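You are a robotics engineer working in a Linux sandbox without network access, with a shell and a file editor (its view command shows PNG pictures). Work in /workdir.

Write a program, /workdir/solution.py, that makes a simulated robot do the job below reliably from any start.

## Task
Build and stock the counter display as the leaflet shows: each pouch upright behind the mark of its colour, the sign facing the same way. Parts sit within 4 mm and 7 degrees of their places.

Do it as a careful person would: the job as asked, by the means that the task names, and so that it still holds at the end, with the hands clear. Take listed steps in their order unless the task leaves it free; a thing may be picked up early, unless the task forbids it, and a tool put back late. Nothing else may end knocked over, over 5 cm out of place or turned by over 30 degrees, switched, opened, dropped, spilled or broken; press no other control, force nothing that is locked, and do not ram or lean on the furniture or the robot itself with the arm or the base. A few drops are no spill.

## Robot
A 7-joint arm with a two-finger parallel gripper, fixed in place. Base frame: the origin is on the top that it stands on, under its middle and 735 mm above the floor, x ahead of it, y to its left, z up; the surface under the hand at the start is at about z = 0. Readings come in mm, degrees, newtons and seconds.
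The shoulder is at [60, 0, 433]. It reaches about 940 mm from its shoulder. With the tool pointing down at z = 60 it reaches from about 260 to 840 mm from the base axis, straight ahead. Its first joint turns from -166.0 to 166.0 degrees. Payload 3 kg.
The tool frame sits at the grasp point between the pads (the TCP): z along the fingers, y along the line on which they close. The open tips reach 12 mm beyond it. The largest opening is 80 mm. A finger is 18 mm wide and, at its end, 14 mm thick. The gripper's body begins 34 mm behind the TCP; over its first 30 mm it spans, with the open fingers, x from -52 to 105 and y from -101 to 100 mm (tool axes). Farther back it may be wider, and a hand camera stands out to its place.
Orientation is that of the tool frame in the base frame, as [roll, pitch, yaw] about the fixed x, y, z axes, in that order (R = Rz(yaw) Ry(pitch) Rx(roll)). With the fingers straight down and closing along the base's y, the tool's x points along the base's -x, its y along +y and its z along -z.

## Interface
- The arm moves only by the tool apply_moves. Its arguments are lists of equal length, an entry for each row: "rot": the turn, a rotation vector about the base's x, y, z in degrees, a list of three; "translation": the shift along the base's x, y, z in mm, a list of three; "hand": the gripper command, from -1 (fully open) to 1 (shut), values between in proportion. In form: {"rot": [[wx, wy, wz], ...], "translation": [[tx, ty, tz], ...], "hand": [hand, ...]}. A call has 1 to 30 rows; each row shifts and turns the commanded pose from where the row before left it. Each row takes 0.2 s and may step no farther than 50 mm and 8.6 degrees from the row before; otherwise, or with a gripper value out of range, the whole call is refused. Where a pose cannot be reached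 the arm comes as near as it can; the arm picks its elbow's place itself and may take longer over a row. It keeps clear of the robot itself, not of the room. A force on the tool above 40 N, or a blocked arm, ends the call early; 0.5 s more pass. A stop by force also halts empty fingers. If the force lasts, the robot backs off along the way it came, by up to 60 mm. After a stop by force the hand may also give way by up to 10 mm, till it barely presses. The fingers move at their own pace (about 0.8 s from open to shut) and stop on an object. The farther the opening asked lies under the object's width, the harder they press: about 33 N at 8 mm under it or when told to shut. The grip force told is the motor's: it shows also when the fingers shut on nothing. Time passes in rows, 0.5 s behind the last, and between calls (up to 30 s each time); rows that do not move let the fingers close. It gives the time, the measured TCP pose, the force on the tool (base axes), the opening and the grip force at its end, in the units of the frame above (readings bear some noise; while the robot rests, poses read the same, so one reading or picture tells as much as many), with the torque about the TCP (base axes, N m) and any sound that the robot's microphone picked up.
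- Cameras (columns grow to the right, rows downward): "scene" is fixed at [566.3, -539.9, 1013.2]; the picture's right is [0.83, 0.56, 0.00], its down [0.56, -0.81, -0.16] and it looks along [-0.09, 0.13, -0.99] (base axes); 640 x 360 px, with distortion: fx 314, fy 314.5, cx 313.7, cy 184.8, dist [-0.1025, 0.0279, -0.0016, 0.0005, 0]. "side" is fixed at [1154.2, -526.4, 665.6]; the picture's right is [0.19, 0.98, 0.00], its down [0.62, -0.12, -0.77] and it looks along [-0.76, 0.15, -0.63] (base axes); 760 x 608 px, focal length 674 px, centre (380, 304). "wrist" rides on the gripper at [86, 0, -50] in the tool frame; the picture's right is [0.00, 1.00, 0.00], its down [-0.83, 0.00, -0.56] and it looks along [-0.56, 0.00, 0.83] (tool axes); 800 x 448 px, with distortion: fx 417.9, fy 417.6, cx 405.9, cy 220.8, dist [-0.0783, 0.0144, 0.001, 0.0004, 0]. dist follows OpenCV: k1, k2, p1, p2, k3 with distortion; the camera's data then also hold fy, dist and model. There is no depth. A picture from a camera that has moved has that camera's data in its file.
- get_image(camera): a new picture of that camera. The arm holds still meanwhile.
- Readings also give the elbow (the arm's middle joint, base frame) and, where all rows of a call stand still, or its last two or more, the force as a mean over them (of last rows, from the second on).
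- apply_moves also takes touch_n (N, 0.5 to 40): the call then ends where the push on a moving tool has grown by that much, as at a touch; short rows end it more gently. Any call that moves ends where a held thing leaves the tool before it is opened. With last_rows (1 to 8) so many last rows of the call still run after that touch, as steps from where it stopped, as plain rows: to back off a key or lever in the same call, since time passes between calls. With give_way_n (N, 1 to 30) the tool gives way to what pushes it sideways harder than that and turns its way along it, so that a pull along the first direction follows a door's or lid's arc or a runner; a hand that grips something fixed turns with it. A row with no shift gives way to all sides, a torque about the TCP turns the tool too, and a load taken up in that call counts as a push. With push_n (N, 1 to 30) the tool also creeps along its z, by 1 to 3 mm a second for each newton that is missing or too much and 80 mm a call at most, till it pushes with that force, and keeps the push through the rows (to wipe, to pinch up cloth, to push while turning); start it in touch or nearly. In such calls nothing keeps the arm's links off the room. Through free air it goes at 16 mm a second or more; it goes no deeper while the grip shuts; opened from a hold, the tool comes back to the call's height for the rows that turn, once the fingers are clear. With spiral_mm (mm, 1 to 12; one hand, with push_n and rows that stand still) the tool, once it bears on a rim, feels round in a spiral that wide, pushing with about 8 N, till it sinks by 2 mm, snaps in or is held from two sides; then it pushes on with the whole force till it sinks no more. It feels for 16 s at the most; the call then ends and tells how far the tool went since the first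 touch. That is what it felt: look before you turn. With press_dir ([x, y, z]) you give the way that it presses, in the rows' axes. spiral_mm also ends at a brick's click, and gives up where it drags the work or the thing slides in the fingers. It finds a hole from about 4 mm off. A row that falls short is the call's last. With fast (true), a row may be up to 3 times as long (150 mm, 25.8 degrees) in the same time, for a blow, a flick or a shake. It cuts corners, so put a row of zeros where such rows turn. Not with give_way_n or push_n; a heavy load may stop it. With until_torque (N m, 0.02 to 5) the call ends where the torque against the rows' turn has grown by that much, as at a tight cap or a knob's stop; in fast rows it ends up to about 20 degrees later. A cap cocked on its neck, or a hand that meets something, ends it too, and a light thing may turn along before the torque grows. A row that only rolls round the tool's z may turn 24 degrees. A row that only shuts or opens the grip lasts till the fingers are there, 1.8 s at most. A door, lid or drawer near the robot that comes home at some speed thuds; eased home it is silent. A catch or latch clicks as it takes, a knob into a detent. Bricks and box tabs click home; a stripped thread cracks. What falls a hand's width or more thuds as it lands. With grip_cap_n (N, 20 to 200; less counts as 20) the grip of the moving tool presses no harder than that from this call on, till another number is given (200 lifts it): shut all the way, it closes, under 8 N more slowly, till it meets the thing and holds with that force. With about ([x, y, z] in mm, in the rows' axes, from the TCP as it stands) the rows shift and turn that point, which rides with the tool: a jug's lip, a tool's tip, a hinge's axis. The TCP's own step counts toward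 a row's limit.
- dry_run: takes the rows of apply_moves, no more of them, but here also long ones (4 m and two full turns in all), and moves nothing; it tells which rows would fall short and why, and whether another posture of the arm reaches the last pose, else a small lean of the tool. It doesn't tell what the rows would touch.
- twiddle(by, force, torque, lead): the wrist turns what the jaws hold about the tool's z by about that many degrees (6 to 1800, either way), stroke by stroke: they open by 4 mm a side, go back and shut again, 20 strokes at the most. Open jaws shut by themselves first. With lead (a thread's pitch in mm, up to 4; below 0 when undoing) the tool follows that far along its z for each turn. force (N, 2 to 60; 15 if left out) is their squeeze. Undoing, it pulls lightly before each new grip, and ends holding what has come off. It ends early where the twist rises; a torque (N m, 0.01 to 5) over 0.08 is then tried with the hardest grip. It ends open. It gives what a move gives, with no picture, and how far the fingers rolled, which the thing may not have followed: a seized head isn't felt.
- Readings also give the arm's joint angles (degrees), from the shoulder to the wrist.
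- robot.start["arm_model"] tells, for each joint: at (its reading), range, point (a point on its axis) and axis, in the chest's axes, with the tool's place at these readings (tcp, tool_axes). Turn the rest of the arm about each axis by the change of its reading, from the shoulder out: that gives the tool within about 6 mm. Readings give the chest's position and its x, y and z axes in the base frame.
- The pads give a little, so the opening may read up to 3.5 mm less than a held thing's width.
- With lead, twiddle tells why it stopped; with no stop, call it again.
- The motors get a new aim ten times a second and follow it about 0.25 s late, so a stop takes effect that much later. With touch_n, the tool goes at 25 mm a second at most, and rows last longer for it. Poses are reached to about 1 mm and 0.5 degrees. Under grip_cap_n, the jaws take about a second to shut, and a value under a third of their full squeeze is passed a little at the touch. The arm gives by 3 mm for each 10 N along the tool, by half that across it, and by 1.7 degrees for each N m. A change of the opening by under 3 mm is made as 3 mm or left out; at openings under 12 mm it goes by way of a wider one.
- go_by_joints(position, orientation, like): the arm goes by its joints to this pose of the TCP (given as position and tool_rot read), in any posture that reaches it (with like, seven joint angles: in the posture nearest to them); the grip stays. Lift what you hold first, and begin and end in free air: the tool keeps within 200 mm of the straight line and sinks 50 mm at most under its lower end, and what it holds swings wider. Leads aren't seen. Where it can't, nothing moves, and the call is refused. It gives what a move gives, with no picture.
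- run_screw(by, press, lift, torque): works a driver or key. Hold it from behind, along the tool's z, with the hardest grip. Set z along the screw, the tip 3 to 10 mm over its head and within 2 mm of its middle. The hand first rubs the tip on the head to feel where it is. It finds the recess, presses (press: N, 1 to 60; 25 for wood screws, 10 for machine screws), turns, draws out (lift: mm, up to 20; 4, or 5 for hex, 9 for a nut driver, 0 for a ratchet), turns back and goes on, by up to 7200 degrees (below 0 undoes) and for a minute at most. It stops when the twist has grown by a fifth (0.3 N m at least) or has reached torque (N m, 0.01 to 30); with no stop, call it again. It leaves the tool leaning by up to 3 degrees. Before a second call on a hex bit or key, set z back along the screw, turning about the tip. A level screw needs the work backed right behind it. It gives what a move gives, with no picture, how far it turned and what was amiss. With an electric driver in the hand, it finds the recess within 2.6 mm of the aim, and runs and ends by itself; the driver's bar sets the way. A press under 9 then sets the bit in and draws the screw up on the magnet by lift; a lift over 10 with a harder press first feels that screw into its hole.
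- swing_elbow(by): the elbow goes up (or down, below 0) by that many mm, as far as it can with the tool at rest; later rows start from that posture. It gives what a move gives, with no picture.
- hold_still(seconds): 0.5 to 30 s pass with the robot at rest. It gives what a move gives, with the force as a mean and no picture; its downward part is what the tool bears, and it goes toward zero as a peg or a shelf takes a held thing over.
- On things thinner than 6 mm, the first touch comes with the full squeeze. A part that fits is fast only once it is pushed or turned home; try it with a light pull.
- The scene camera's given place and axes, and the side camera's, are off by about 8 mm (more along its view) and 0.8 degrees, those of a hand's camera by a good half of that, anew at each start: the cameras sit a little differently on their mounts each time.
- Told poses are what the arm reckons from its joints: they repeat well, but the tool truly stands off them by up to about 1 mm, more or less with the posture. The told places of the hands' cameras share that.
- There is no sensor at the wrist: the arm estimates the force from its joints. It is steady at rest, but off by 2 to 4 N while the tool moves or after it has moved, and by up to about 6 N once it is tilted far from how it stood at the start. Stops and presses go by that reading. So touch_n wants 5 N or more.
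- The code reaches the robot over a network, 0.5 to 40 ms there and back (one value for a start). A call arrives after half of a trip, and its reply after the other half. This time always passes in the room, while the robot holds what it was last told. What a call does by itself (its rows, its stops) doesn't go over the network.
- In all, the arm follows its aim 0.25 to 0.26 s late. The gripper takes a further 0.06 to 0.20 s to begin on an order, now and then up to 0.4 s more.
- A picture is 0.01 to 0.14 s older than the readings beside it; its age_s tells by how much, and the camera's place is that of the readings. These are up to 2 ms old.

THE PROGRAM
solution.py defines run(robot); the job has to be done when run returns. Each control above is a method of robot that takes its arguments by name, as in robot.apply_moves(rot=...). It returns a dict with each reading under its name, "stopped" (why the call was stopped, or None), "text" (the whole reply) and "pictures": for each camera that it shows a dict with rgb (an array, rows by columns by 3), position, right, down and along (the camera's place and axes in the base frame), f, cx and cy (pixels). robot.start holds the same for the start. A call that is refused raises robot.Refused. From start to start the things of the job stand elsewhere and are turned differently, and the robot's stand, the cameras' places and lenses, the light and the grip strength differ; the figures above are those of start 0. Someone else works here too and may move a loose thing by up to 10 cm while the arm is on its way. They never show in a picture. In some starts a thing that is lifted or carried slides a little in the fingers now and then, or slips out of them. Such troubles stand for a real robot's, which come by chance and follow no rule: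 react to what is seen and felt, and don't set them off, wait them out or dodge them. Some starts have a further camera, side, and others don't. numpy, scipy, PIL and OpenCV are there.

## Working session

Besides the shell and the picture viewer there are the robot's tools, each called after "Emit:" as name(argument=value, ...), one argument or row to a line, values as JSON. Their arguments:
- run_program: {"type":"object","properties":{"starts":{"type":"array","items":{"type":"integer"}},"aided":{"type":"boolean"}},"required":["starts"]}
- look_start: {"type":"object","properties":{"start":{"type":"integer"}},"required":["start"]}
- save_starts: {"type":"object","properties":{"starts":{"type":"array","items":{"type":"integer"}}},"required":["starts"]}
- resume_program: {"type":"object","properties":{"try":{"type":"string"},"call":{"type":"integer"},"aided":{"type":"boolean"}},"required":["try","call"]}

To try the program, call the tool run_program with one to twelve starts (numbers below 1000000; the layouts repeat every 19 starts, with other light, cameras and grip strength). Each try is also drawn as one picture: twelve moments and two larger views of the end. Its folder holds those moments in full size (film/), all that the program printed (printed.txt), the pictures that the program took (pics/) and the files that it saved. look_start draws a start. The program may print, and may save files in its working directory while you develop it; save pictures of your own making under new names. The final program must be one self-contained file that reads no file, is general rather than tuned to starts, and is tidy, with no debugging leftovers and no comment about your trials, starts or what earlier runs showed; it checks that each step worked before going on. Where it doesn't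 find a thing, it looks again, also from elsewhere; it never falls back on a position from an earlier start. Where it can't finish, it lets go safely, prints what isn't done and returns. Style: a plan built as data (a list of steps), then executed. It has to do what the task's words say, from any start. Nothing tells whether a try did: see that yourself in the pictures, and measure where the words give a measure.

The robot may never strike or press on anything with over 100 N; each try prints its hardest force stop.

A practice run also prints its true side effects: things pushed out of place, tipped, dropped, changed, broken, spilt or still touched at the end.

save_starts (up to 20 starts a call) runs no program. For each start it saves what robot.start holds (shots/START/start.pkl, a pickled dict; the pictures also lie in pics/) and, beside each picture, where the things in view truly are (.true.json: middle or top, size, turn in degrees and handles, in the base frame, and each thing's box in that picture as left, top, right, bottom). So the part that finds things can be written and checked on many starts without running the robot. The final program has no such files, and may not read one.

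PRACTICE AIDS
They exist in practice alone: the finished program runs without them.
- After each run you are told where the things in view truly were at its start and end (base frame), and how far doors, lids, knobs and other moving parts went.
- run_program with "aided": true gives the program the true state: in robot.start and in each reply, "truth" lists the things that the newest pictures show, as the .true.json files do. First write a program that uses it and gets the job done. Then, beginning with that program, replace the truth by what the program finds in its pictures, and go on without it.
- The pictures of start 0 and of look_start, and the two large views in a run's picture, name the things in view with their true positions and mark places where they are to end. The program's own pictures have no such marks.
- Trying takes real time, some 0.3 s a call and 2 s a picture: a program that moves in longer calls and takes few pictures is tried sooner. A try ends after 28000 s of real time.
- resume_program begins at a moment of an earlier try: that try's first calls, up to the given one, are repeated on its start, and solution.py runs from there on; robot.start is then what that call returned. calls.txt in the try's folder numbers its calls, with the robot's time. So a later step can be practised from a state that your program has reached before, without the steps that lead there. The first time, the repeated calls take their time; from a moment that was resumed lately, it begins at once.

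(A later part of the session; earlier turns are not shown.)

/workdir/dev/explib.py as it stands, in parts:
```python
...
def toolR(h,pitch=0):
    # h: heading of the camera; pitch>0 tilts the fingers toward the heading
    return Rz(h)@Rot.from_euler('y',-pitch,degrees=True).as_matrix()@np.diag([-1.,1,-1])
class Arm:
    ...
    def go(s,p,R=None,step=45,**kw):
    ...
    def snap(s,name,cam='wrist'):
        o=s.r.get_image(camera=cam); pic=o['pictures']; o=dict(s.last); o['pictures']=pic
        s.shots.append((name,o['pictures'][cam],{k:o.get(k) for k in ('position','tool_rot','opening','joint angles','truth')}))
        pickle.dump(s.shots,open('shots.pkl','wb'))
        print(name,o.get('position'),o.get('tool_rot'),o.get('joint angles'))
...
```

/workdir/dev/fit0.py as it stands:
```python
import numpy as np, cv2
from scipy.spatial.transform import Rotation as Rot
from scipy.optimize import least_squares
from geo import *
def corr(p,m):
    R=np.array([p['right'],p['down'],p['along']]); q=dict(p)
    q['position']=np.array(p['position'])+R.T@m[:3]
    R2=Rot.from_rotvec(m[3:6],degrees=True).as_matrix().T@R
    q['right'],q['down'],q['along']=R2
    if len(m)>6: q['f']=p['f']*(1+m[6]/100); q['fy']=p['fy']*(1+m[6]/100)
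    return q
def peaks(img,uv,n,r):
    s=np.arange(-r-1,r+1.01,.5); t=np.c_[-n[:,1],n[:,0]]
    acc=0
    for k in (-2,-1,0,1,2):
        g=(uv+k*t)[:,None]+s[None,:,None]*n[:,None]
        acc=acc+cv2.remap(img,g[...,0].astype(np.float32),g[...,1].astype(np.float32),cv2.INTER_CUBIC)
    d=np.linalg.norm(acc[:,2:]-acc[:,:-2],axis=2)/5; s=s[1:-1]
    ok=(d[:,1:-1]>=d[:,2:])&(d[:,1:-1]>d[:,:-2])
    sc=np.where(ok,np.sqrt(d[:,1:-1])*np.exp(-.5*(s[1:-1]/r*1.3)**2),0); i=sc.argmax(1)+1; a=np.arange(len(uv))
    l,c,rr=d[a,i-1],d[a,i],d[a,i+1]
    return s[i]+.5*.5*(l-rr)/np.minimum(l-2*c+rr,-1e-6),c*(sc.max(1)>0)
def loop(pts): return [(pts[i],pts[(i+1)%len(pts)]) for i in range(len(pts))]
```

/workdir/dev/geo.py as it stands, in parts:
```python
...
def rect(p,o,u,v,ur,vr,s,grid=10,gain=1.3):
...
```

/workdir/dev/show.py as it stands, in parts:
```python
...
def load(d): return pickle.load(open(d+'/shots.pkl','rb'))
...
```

View /tmp/v.png

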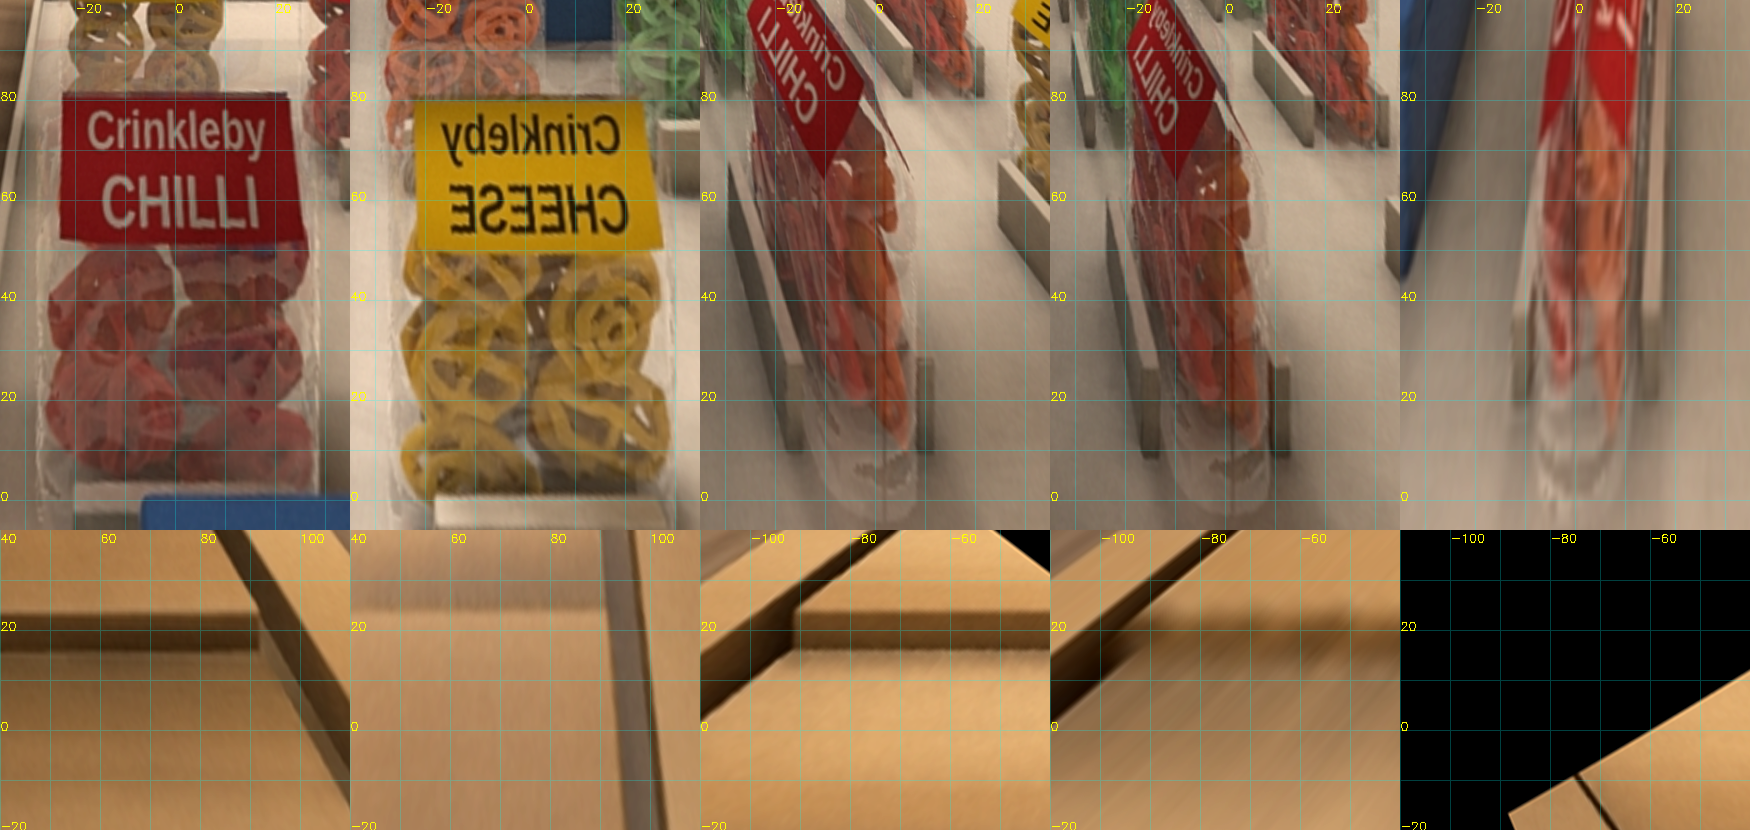

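```bash
cd /workdir; cat > dev/kin.py <<'E'
class Kinematics:
    """The arm's chain, for choosing postures with the elbow up and the joints off their stops."""

    def __init__(self, start):
        model = start['arm_model']
        axes, origin = np.array(start['chest axes'], float).T, np.array(start['chest position'], float)
        self.at = np.array(model['at'], float)
        self.low, self.high = np.array(model['range'], float).T
        self.points = np.array(model['point']) @ axes.T + origin
        self.axes = np.array([unit(axes @ a) for a in model['axis']])
        self.tool = pose(axes @ np.array(model['tool_axes']).T, axes @ model['tcp'] + origin)
        self.shoulder = self.points[0]

    def forward(self, joints):
        """Tool poses, and each joint's point and axis, for rows of joint angles."""
        turn = np.tile(np.eye(3), (len(joints), 1, 1))
        shift = np.zeros((len(joints), 3))
        points, axes = [], []
        for point, axis, angle in zip(self.points, self.axes, (joints - self.at).T):
            points.append(turn @ point + shift)
            axes.append(turn @ axis)
            turn = turn @ Rotation.from_rotvec(np.outer(angle, axis), degrees=True).as_matrix()
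            shift = points[-1] - turn @ point
        return turn @ self.tool[:3, :3], turn @ self.tool[:3, 3] + shift, np.stack(points, 1), np.stack(axes, 1)

    def solve(self, poses, seeds=None):
        """Joint angles for each tool pose, and how strained each posture is (inf if out of reach)."""
        poses = np.asarray(poses)
        if seeds is None:
            bearing = np.degrees(np.arctan2(*(poses[:, :2, 3] - self.shoulder[:2]).T[::-1]))
            heading = np.degrees(np.arctan2(poses[:, 1, 1], poses[:, 0, 1])) - 90
            middle = (self.low[6] + self.high[6]) / 2
            joints = np.tile([0., 25, 0, 115, 0, 40, 0], (len(poses), 1))
            joints[:, 0], joints[:, 6] = bearing, middle + wrap(bearing - heading - middle)
        else:
            joints = np.array(seeds, float)
        low, high = self.low + JOINT_MARGIN, self.high - JOINT_MARGIN
        for count in range(40):
            turn, place, points, axes = self.forward(joints)
            error = np.hstack([poses[:, :3, 3] - place,
                               300 * Rotation.from_matrix(poses[:, :3, :3] @ turn.transpose(0, 2, 1)).as_rotvec()])
            jacobian = np.concatenate([np.cross(axes, place[:, None] - points), 300 * axes], 2) * np.pi / 180
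            over = joints - np.clip(joints, low, high)
            weight = np.where(over != 0, 30., 0) + [0, 0, 1, 0, 0, 0, 0]
            pull = 30 * over + joints * [0, 0, 1, 0, 0, 0, 0]
            soft = 0.02 if count < 34 else 0.0
            normal = jacobian @ jacobian.transpose(0, 2, 1) + (0.02 + soft * weight)[:, :, None] * np.eye(7)
            step = np.linalg.solve(normal, jacobian @ error[:, :, None] - soft * pull[:, :, None])[:, :, 0]
            joints += step * np.minimum(1, 15 / (np.abs(step).max(1, keepdims=True) + 1e-9))
        slack = np.minimum(joints - self.low, self.high - joints)
        strain = (joints[:, 2] / 25) ** 2 + (np.maximum(0, 1 - slack / [20, 20, 20, 15, 20, 15, 25]) ** 2).sum(1) * 6
        strain += (np.maximum(0, 55 - joints[:, 3]) / 12) ** 2
        reached = (np.linalg.norm(error, axis=1) < 0.5) & (slack.min(1) > 2) & (joints[:, 3] > 32)
        return joints, np.where(reached, strain, np.inf)
E
cat > dev/base0.py <<'E'
import numpy as np, cv2
from scipy.spatial.transform import Rotation
JOINT_MARGIN=12
def unit(v): return np.asarray(v,float)/np.linalg.norm(v)
def wrap(a): return (a+180)%360-180
def pose(R,t):
    T=np.eye(4); T[:3,:3]=R; T[:3,3]=t; return T
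E
cat dev/base0.py dev/kin.py dev/explib.py > /tmp/k.py; cat >> /tmp/k.py <<'E'
st=pickle.load(open('shots/1/start.pkl','rb')); K=Kinematics(st)
np.set_printoptions(precision=1,suppress=True,linewidth=150)
print(K.tool)
for z in (30,100,160,250,350,450):
  for pitch in (0,10,20,30):
    r=np.arange(100,1000,5.); t=time.time()
    q,s=K.solve([pose(toolR(0,pitch),[60+x,0,z]) for x in r])
    ok=np.isfinite(s); g=s<1
    print(z,pitch,r[ok].min(),r[ok].max(),'good',r[g].min(),r[g].max(),q[ok][-1],q[ok][0],round(time.time()-t,2))
q,s=K.solve([pose(toolR(h,0),[560,0,150]) for h in range(-150,-90,5)]+[pose(toolR(h,0),[560,0,150]) for h in range(190,230,5)])
print(np.c_[q,s])
E
python3 /tmp/k.py
cat dev/base0.py dev/kin.py dev/explib.py > solution.py; cat >> solution.py <<'E'
def run(robot):
    a=Arm(robot); K=Kinematics(robot.start)
    def jgo(p,R):
        q,s=K.solve([pose(R,p)])
        t=a.last['time']
        try: a.last=robot.go_by_joints(position=list(map(float,p)),orientation=Rotation.from_matrix(R).as_euler('xyz',degrees=True).tolist(),like=q[0].tolist())
        except robot.Refused as e: print('refused',e); return
        a.p=np.array(p,float); a.R=R
        print(p,np.round(q[0]),s,'->',a.last['joint angles'],a.last['position'],a.last['tool_rot'],round(a.last['time']-t,1),a.last['stopped'],a.last['wrist_force'])
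    for h in (-35,55,145,-125):
        jgo([720,-420,300],toolR(h,0)); a.snap(f'h{h}','side')
        a.last=robot.hold_still(seconds=.5); print('  ',a.last['position'],a.last['tool_rot'])
    jgo([426,-286,300],toolR(0,0))
    for op in (60,40,20,12,0):
        a.hand=1-op/40; r=robot.apply_moves(rot=[[0,0,0]],translation=[[0,0,0]],hand=[a.hand]); print(op,r['opening'],r['grip_force'],r['time'],r['position']); a.last=r
        a.snap(f'op{op}')
    jgo([720,-420,300],toolR(-35,0)); a.snap('hc','side')
    jgo([426,-286,300],toolR(-140,0))
    for z in (200,100,300):
        r=a.go([426,-286,z]); print(r['position'],r['tool_rot'],r['joint angles'],r['wrist_force'])
    jgo([426,-286,300],toolR(160,0))
    for z in (200,100,300):
        r=a.go([426,-286,z]); print(r['position'],r['tool_rot'],r['joint angles'],r['wrist_force'])
    print(r['text'])
E
```

```text
[[  -1.     0.     0.   299.2]
 [   0.     1.     0.  -401.9]
 [   0.     0.    -1.   298.5]
 [   0.     0.     0.     1. ]]
30 0 240.0 775.0 good 285.0 770.0 [ 0.  83.8 -0.  40.4  0.  55.7  0. ] [  0.   42.5   0.  167.8   0.  -30.3   0. ] 0.08
30 10 340.0 805.0 good 385.0 800.0 [ 0.  86.  -0.  39.2 -0.  44.8  0. ] [  0.1  43.2  -0.  157.6   0.  -30.8   0. ] 0.1
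30 20 450.0 830.0 good 500.0 820.0 [ 0.  90.  -0.  35.6  0.  34.4  0. ] [  0.1  47.2  -0.  143.7   0.  -30.9   0. ] 0.1
30 30 565.0 845.0 good 615.0 830.0 [ 0.  92.2 -0.  36.   0.  21.7  0. ] [  0.   54.4  -0.  125.9   0.  -30.3   0. ] 0.1
100 0 270.0 795.0 good 320.0 785.0 [ 0.  81.7 -0.  33.8  0.  64.6  0. ] [ -7.7  21.2  12.7 171.8  20.3 -13.3 -15.6] 0.08
100 10 295.0 825.0 good 350.0 820.0 [ 0.  81.9 -0.  36.1 -0.  52.   0. ] [  0.   26.5   0.1 171.8   0.1 -28.3  -0. ] 0.1
100 20 400.0 850.0 good 450.0 845.0 [ 0.  83.4 -0.  37.  -0.  39.6  0. ] [  0.1  32.   -0.  158.8   0.  -30.8   0. ] 0.1
100 30 525.0 870.0 good 580.0 860.0 [ 0.  87.4 -0.  34.  -0.  28.6  0. ] [  0.1  40.4  -0.  140.4   0.  -30.7   0. ] 0.1
160 0 305.0 800.0 good 345.0 795.0 [ 0.  73.7 -0.  39.5  0.  66.8  0. ] [ -0.    3.8   0.1 171.5  -0.    4.7   0.1] 0.08
160 10 335.0 835.0 good 375.0 825.0 [ 0.  77.3 -0.  35.5 -0.  57.1  0. ] [ -0.9   8.8   1.4 171.2   1.7 -10.   -1.2] 0.1
160 20 350.0 860.0 good 400.0 855.0 [ 0.  76.9 -0.  39.9 -0.  43.2  0. ] [  0.   15.4   0.1 171.9   0.1 -27.3  -0. ] 0.1
160 30 470.0 885.0 good 530.0 875.0 [ 0.  83.3 -0.  32.4 -0.  34.3  0. ] [  0.1  26.1  -0.  154.7   0.  -30.8   0. ] 0.1
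250 0 315.0 805.0 good 355.0 795.0 [ 0.  68.7 -0.  35.5  0.  75.8  0. ] [  0.  -19.    0.  171.3   0.   27.7   0. ] 0.08
250 10 350.0 840.0 good 390.0 830.0 [ 0.  70.2 -0.  35.5 -0.  64.4  0. ] [  0.  -14.5   0.  171.4   0.   13.1   0. ] 0.1
250 20 340.0 870.0 good 420.0 865.0 [ 0.  71.4 -0.  36.8 -0.  51.8  0. ] [ 14.2 -13.4 -32.1 172.  -66.9   1.   48.3] 0.1
250 30 400.0 895.0 good 440.0 890.0 [ 0.  73.9 -0.  36.5 -0.  39.6  0. ] [  0.   -1.2   0.  171.8   0.1 -20.6  -0. ] 0.1
350 0 275.0 795.0 good 325.0 785.0 [ 0.  61.1 -0.  34.6  0.  84.2  0. ] [ -0.  -47.1   0.1 171.9   0.1  55.2  -0. ] 0.08
350 10 325.0 830.0 good 365.0 825.0 [ 0.  60.1 -0.  39.3 -0.  70.7  0. ] [ -0.  -40.5   0.1 171.3   0.1  39.2  -0. ] 0.1
350 20 365.0 865.0 good 405.0 860.0 [ 0.  62.8 -0.  37.8 -0.  59.4  0. ] [  0.  -34.3   0.  171.5  -0.   22.7   0. ] 0.1
350 30 365.0 895.0 good 440.0 890.0 [ 0.  66.2 -0.  35.9 -0.  47.9  0. ] [ 26.6 -40.3 -42.2 171.9 -65.1  20.2  43.6] 0.1
450 0 115.0 770.0 good 230.0 760.0 [ 0.  53.  -0.  34.5  0.  92.5  0. ] [  0.1 -96.5   0.  171.7   0.  104.8   0.1] 0.08
450 10 215.0 810.0 good 290.0 800.0 [ 0.  54.  -0.  35.3 -0.  80.6  0. ] [ -0.6 -79.2   0.5 171.8   0.6  77.5  -0.6] 0.1
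450 20 285.0 845.0 good 345.0 840.0 [ 0.  53.6 -0.  39.7 -0.  66.7  0. ] [ -0.3 -67.7   0.3 172.    0.4  55.7  -0.3] 0.1
450 30 345.0 880.0 good 395.0 875.0 [ 0.  57.5 -0.  36.9 -0.  55.5  0. ] [  0.5 -56.2  -0.6 171.9  -0.9  34.3   0.7] 0.1
[[ -17.1   24.7   14.7  135.7  -17.1   21.1 -197.7    2.1]
 [ -23.7   25.7   20.5  135.3  -23.8   22.1 -197.9    2.5]
 [ -30.4   27.1   26.4  134.7  -30.5   23.6 -198.2    3.1]
 [ -37.1   29.1   32.4  134.1  -37.3   25.5 -198.6    3.7]
 [  30.5   27.1  -26.4  134.7   30.5   23.6  108.2    3.1]
 [  23.9   25.7  -20.5  135.3   23.8   22.1  107.9    2.5]
 [  17.2   24.7  -14.8  135.7   17.2   21.1  107.7    2.1]
 [  10.6   24.1   -9.1  136.    10.6   20.5  107.4    1.9]
 [   4.    23.7   -3.4  136.2    4.    20.2  107.2    1.7]
 [   0.    23.7    0.   136.2    0.    20.1  105.     1.2]
 [   0.    23.7    0.   136.2    0.    20.1  100.     0.3]
 [   0.    23.7    0.   136.2    0.    20.1   95.     0. ]
 [   0.    23.7    0.   136.2    0.    20.1 -190.     0.3]
 [   0.    23.7    0.   136.2    0.    20.1 -195.     1.2]
 [  -3.9   23.7    3.4  136.2   -3.9   20.2 -197.1    1.7]
 [ -10.5   24.1    9.   136.   -10.5   20.5 -197.4    1.9]
 [ -17.1   24.7   14.7  135.7  -17.1   21.1 -197.7    2.1]
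 [ -23.7   25.7   20.5  135.3  -23.8   22.1 -197.9    2.5]
 [ -30.4   27.1   26.4  134.7  -30.5   23.6 -198.2    3.1]
 [ -37.1   29.1   32.4  134.1  -37.3   25.5 -198.6    3.7]]
```

Emit:
run_program(
  starts=[1],
)

```text
start 1: the program ran to its end; ended at 50 s after 33 calls; force stops 0; side effects: none; picture: runs/005_start1/film.png
truly, at the start (base frame, mm): display base middle [426.0, -286.0, 12.0], turned 78.0 degrees; display side middle [56.0, -221.0, 90.0], turned 2.0 degrees; display side middle [146.0, -218.0, 90.0], turned 2.0 degrees; blue step block middle [671.0, -396.0, 37.0], turned -5.0 degrees; pink rail middle [113.0, -432.0, 24.0], turned 2.0 degrees; pink rail middle [112.0, -392.0, 24.0], turned 2.0 degrees; pink rail middle [110.0, -352.0, 24.0], turned 2.0 degrees; yellow sign board middle [109.0, -312.0, 40.0], turned 2.0 degrees; chilli pouch middle [597.0, -326.0, 52.0], turned -5.0 degrees; lime pouch middle [677.0, -334.0, 52.0], turned -5.0 degrees; cheese pouch middle [756.0, -341.0, 52.0], turned -5.0 degrees; cheese pouch middle [604.0, -247.0, 52.0], turned -5.0 degrees; chilli pouch middle [684.0, -254.0, 52.0], turned -5.0 degrees; lime pouch middle [764.0, -261.0, 52.0], turned -5.0 degrees; display parts tray middle [109.0, -307.0, 13.0], turned 2.0 degrees
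truly, at the end (base frame, mm): display base middle [426.0, -286.0, 12.0], turned 78.0 degrees; display side middle [56.0, -221.0, 90.0], turned 2.0 degrees; display side middle [146.0, -218.0, 90.0], turned 2.0 degrees; blue step block middle [671.0, -396.0, 37.0], turned -5.0 degrees; pink rail middle [113.0, -432.0, 24.0], turned 2.0 degrees; pink rail middle [112.0, -392.0, 24.0], turned 2.0 degrees; pink rail middle [110.0, -352.0, 24.0], turned 2.0 degrees; yellow sign board middle [109.0, -312.0, 40.0], turned 2.0 degrees; chilli pouch middle [597.0, -326.0, 52.0], turned -5.0 degrees; lime pouch middle [677.0, -334.0, 52.0], turned -5.0 degrees; cheese pouch middle [756.0, -341.0, 52.0], turned -5.0 degrees; cheese pouch middle [604.0, -247.0, 52.0], turned -5.0 degrees; chilli pouch middle [684.0, -254.0, 52.0], turned -5.0 degrees; lime pouch middle [764.0, -261.0, 52.0], turned -5.0 degrees; counter display leaflet middle [394.0, -5.0, 133.0], turned -4.0 degrees; pouch tray middle [681.0, -289.0, 13.0], turned -5.0 degrees
 0.  39. -38.] [1.72819235e-19] -> [-40.6, -2.4, 2.6, 143.0, 0.5, 39.4, -38.3] [426.1, -286.0, 300.5] [179.8, 0.1, 179.9] 3.7 None [1.9, -2.2, 0.7]
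60 60.0 0.0 24.7 [426.1, -286.0, 300.4]
op60 [426.1, -286.0, 300.4] [179.8, 0.1, 179.9] [-40.6, -2.3, 2.6, 143.0, 0.5, 39.4, -38.3]
40 39.9 0.0 25.9 [426.2, -286.1, 300.4]
op40 [426.2, -286.1, 300.4] [179.8, 0.1, 179.9] [-40.6, -2.3, 2.6, 143.0, 0.5, 39.4, -38.3]
20 20.1 0.0 26.8 [426.2, -286.1, 300.3]
op20 [426.2, -286.1, 300.3] [179.8, 0.1, 179.9] [-40.6, -2.3, 2.6, 143.0, 0.5, 39.4, -38.3]
12 12.2 0.1 27.7 [426.2, -286.1, 300.3]
op12 [426.2, -286.1, 300.3] [179.8, 0.1, 179.9] [-40.6, -2.3, 2.6, 143.0, 0.5, 39.4, -38.3]
0 0.0 18.9 28.6 [426.2, -286.1, 300.3]
op0 [426.2, -286.1, 300.3] [179.8, 0.1, 179.9] [-40.6, -2.3, 2.6, 143.0, 0.5, 39.4, -38.3]
[720, -420, 300] [-32.  54.  -0.  55.   0.  71.   3.] [0.00015576] -> [-31.7, 54.4, -1.4, 53.9, 1.2, 71.9, 2.2] [720.5, -420.2, 300.0] [180.0, -0.2, 144.9] 3.3 None [1.6, -0.5, -0.1]
hc [720.5, -420.2, 300.0] [180.0, -0.2, 144.9] [-31.7, 54.4, -1.4, 53.9, 1.2, 71.9, 2.2]
[426, -286, 300] [-38.  -2.   0. 143.   0.  39. 102.] [0.61485367] -> [-34.4, -2.3, -3.6, 143.1, -0.2, 39.2, 102.3] [426.2, -285.8, 299.8] [-180.0, 0.0, 39.8] 3.2 None [1.4, -1.3, 1.4]
[426.3, -285.6, 199.8] [-179.9, 0.0, 39.9] [-33.9, 12.0, -3.7, 144.2, 2.0, 23.9, 100.7] [1.1, 0.2, 0.8]
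[426.1, -286.0, 100.3] [-180.0, 0.0, 39.9] [-36.8, 29.0, -0.8, 140.5, 2.2, 10.6, 100.5] [1.1, -0.4, 1.6]
[425.4, -285.8, 300.4] [-180.0, -0.1, 39.9] [-33.7, -2.5, -4.3, 143.2, -0.2, 39.2, 102.2] [1.2, -0.6, -0.9]
[426, -286, 300] [ -37.   -2.   -1.  143.   -0.   39. -198.] [1.8673981] -> [-24.1, -2.4, -14.0, 143.1, -1.0, 39.2, -197.3] [425.8, -286.2, 299.7] [-180.0, 0.0, -20.1] 7.7 None [0.2, -1.4, 0.8]
[426.2, -286.2, 200.2] [-180.0, 0.1, -20.1] [-24.8, 12.3, -12.3, 144.1, 6.3, 24.1, -202.5] [1.7, -1.3, 1.1]
[425.7, -286.7, 100.2] [179.9, 0.1, -20.1] [-39.1, 28.9, 0.6, 140.5, -2.5, 10.7, -196.0] [0.9, -0.9, 0.6]
[425.9, -285.5, 299.7] [179.9, -0.1, -20.1] [-44.6, -2.4, 6.7, 143.2, 0.4, 39.0, -198.2] [1.9, 0.1, 1.2]
time: 50.3
position: [425.9, -285.5, 299.7]
tool_rot: [179.9, -0.1, -20.1]
wrist_force: [1.9, 0.1, 1.2]
torque: [-0.02, 0.23, -0.1]
opening: 0.0
grip_force: 18.7
joint angles: [-44.6, -2.4, 6.7, 143.2, 0.4, 39.0, -198.2]
elbow: [116.0, -40.9, 752.0]
joints allow a turn about the tool's z of: [310.0, -10.0]
chest position: [0.1, -0.2, 433.0]
chest axes: [[1.0, 0.0, 0.0], [0.0, 1.0, 0.0], [0.0, 0.0, 1.0]]
```

```bash
cd /workdir; cat > /tmp/b.py <<'E'
import sys; sys.path.insert(0,'dev')
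from fit0 import *; from show import *
S={n:(p,o) for n,p,o in load('runs/005_start1')}
ims=[]
for n,ax in [('h-35',1),('h55',0),('h145',1),('h-125',0)]:
    p,o=S[n]; R=Rot.from_euler('xyz',o['tool_rot'],degrees=True).as_matrix()
    print(n,np.round((np.array(p['position'])-o['position'])@R))
    ims.append(rect(p,o['position'],R[:,ax],-R[:,2],(-125,125),(-30,200),2,gain=1))
a=np.hstack(ims)
b=np.hstack([S[n][0]['rgb'][300:,150:650,::-1] for n in ['op60','op40','op20','op0']])
cv2.imwrite('/tmp/v.png',np.vstack([a,b]))
E
python3 /tmp/b.py; head -12 runs/005_start1/printed.txt | cut -c1-220
```

```text
h-35 [-440.  -46. -333.]
h55 [  46. -439. -334.]
h145 [ 440.   47. -333.]
h-125 [ -46.  440. -334.]
[720, -420, 300] [-32.  54.  -0.  55.   0.  71.   3.] [0.00015576] -> [-31.7, 53.8, -1.3, 55.1, 1.0, 71.0, 2.1] [719.8, -419.6, 299.9] [-179.9, 0.1, 145.0] 3.2 None [0.4, -0.9, 0.6]
h-35 [719.8, -419.6, 299.9] [-179.9, 0.1, 145.0] [-31.7, 53.8, -1.3, 55.1, 1.0, 71.0, 2.1]
   [719.7, -419.8, 300.2] [-180.0, 0.1, 145.1]
[720, -420, 300] [-32.  54.  -0.  55.   0.  71. -87.] [0.00015576] -> [-33.8, 54.1, 2.4, 54.7, -2.1, 71.3, -86.8] [719.7, -419.9, 299.7] [-180.0, 0.0, -124.9] 2.8 None [1.3, -0.9, 0.0]
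h55 [719.7, -419.9, 299.7] [-180.0, 0.0, -124.9] [-33.8, 54.1, 2.4, 54.7, -2.1, 71.3, -86.8]
   [719.8, -419.9, 299.9] [180.0, 0.0, -125.0]
[720, -420, 300] [ -32.   54.   -0.   55.    0.   71. -177.] [0.00015576] -> [-34.1, 53.7, 3.1, 55.2, -2.6, 71.0, -176.6] [719.4, -419.5, 300.4] [180.0, -0.1, -34.8] 2.8 None [1.8, -1.5, 0.1]
h145 [719.4, -419.5, 300.4] [180.0, -0.1, -34.8] [-34.1, 53.7, 3.1, 55.2, -2.6, 71.0, -176.6]
   [719.4, -419.6, 300.3] [-180.0, -0.1, -35.0]
[720, -420, 300] [-32.  54.  -0.  55.   0.  71.  93.] [0.00015576] -> [-31.3, 53.9, -2.2, 55.1, 1.8, 71.0, 91.8] [719.6, -419.9, 299.7] [179.9, 0.1, 55.0] 7.0 None [0.7, -0.7, 0.2]
h-125 [719.6, -419.9, 299.7] [179.9, 0.1, 55.0] [-31.3, 53.9, -2.2, 55.1, 1.8, 71.0, 91.8]
   [719.7, -420.0, 300.0] [179.9, 0.0, 55.0]
```

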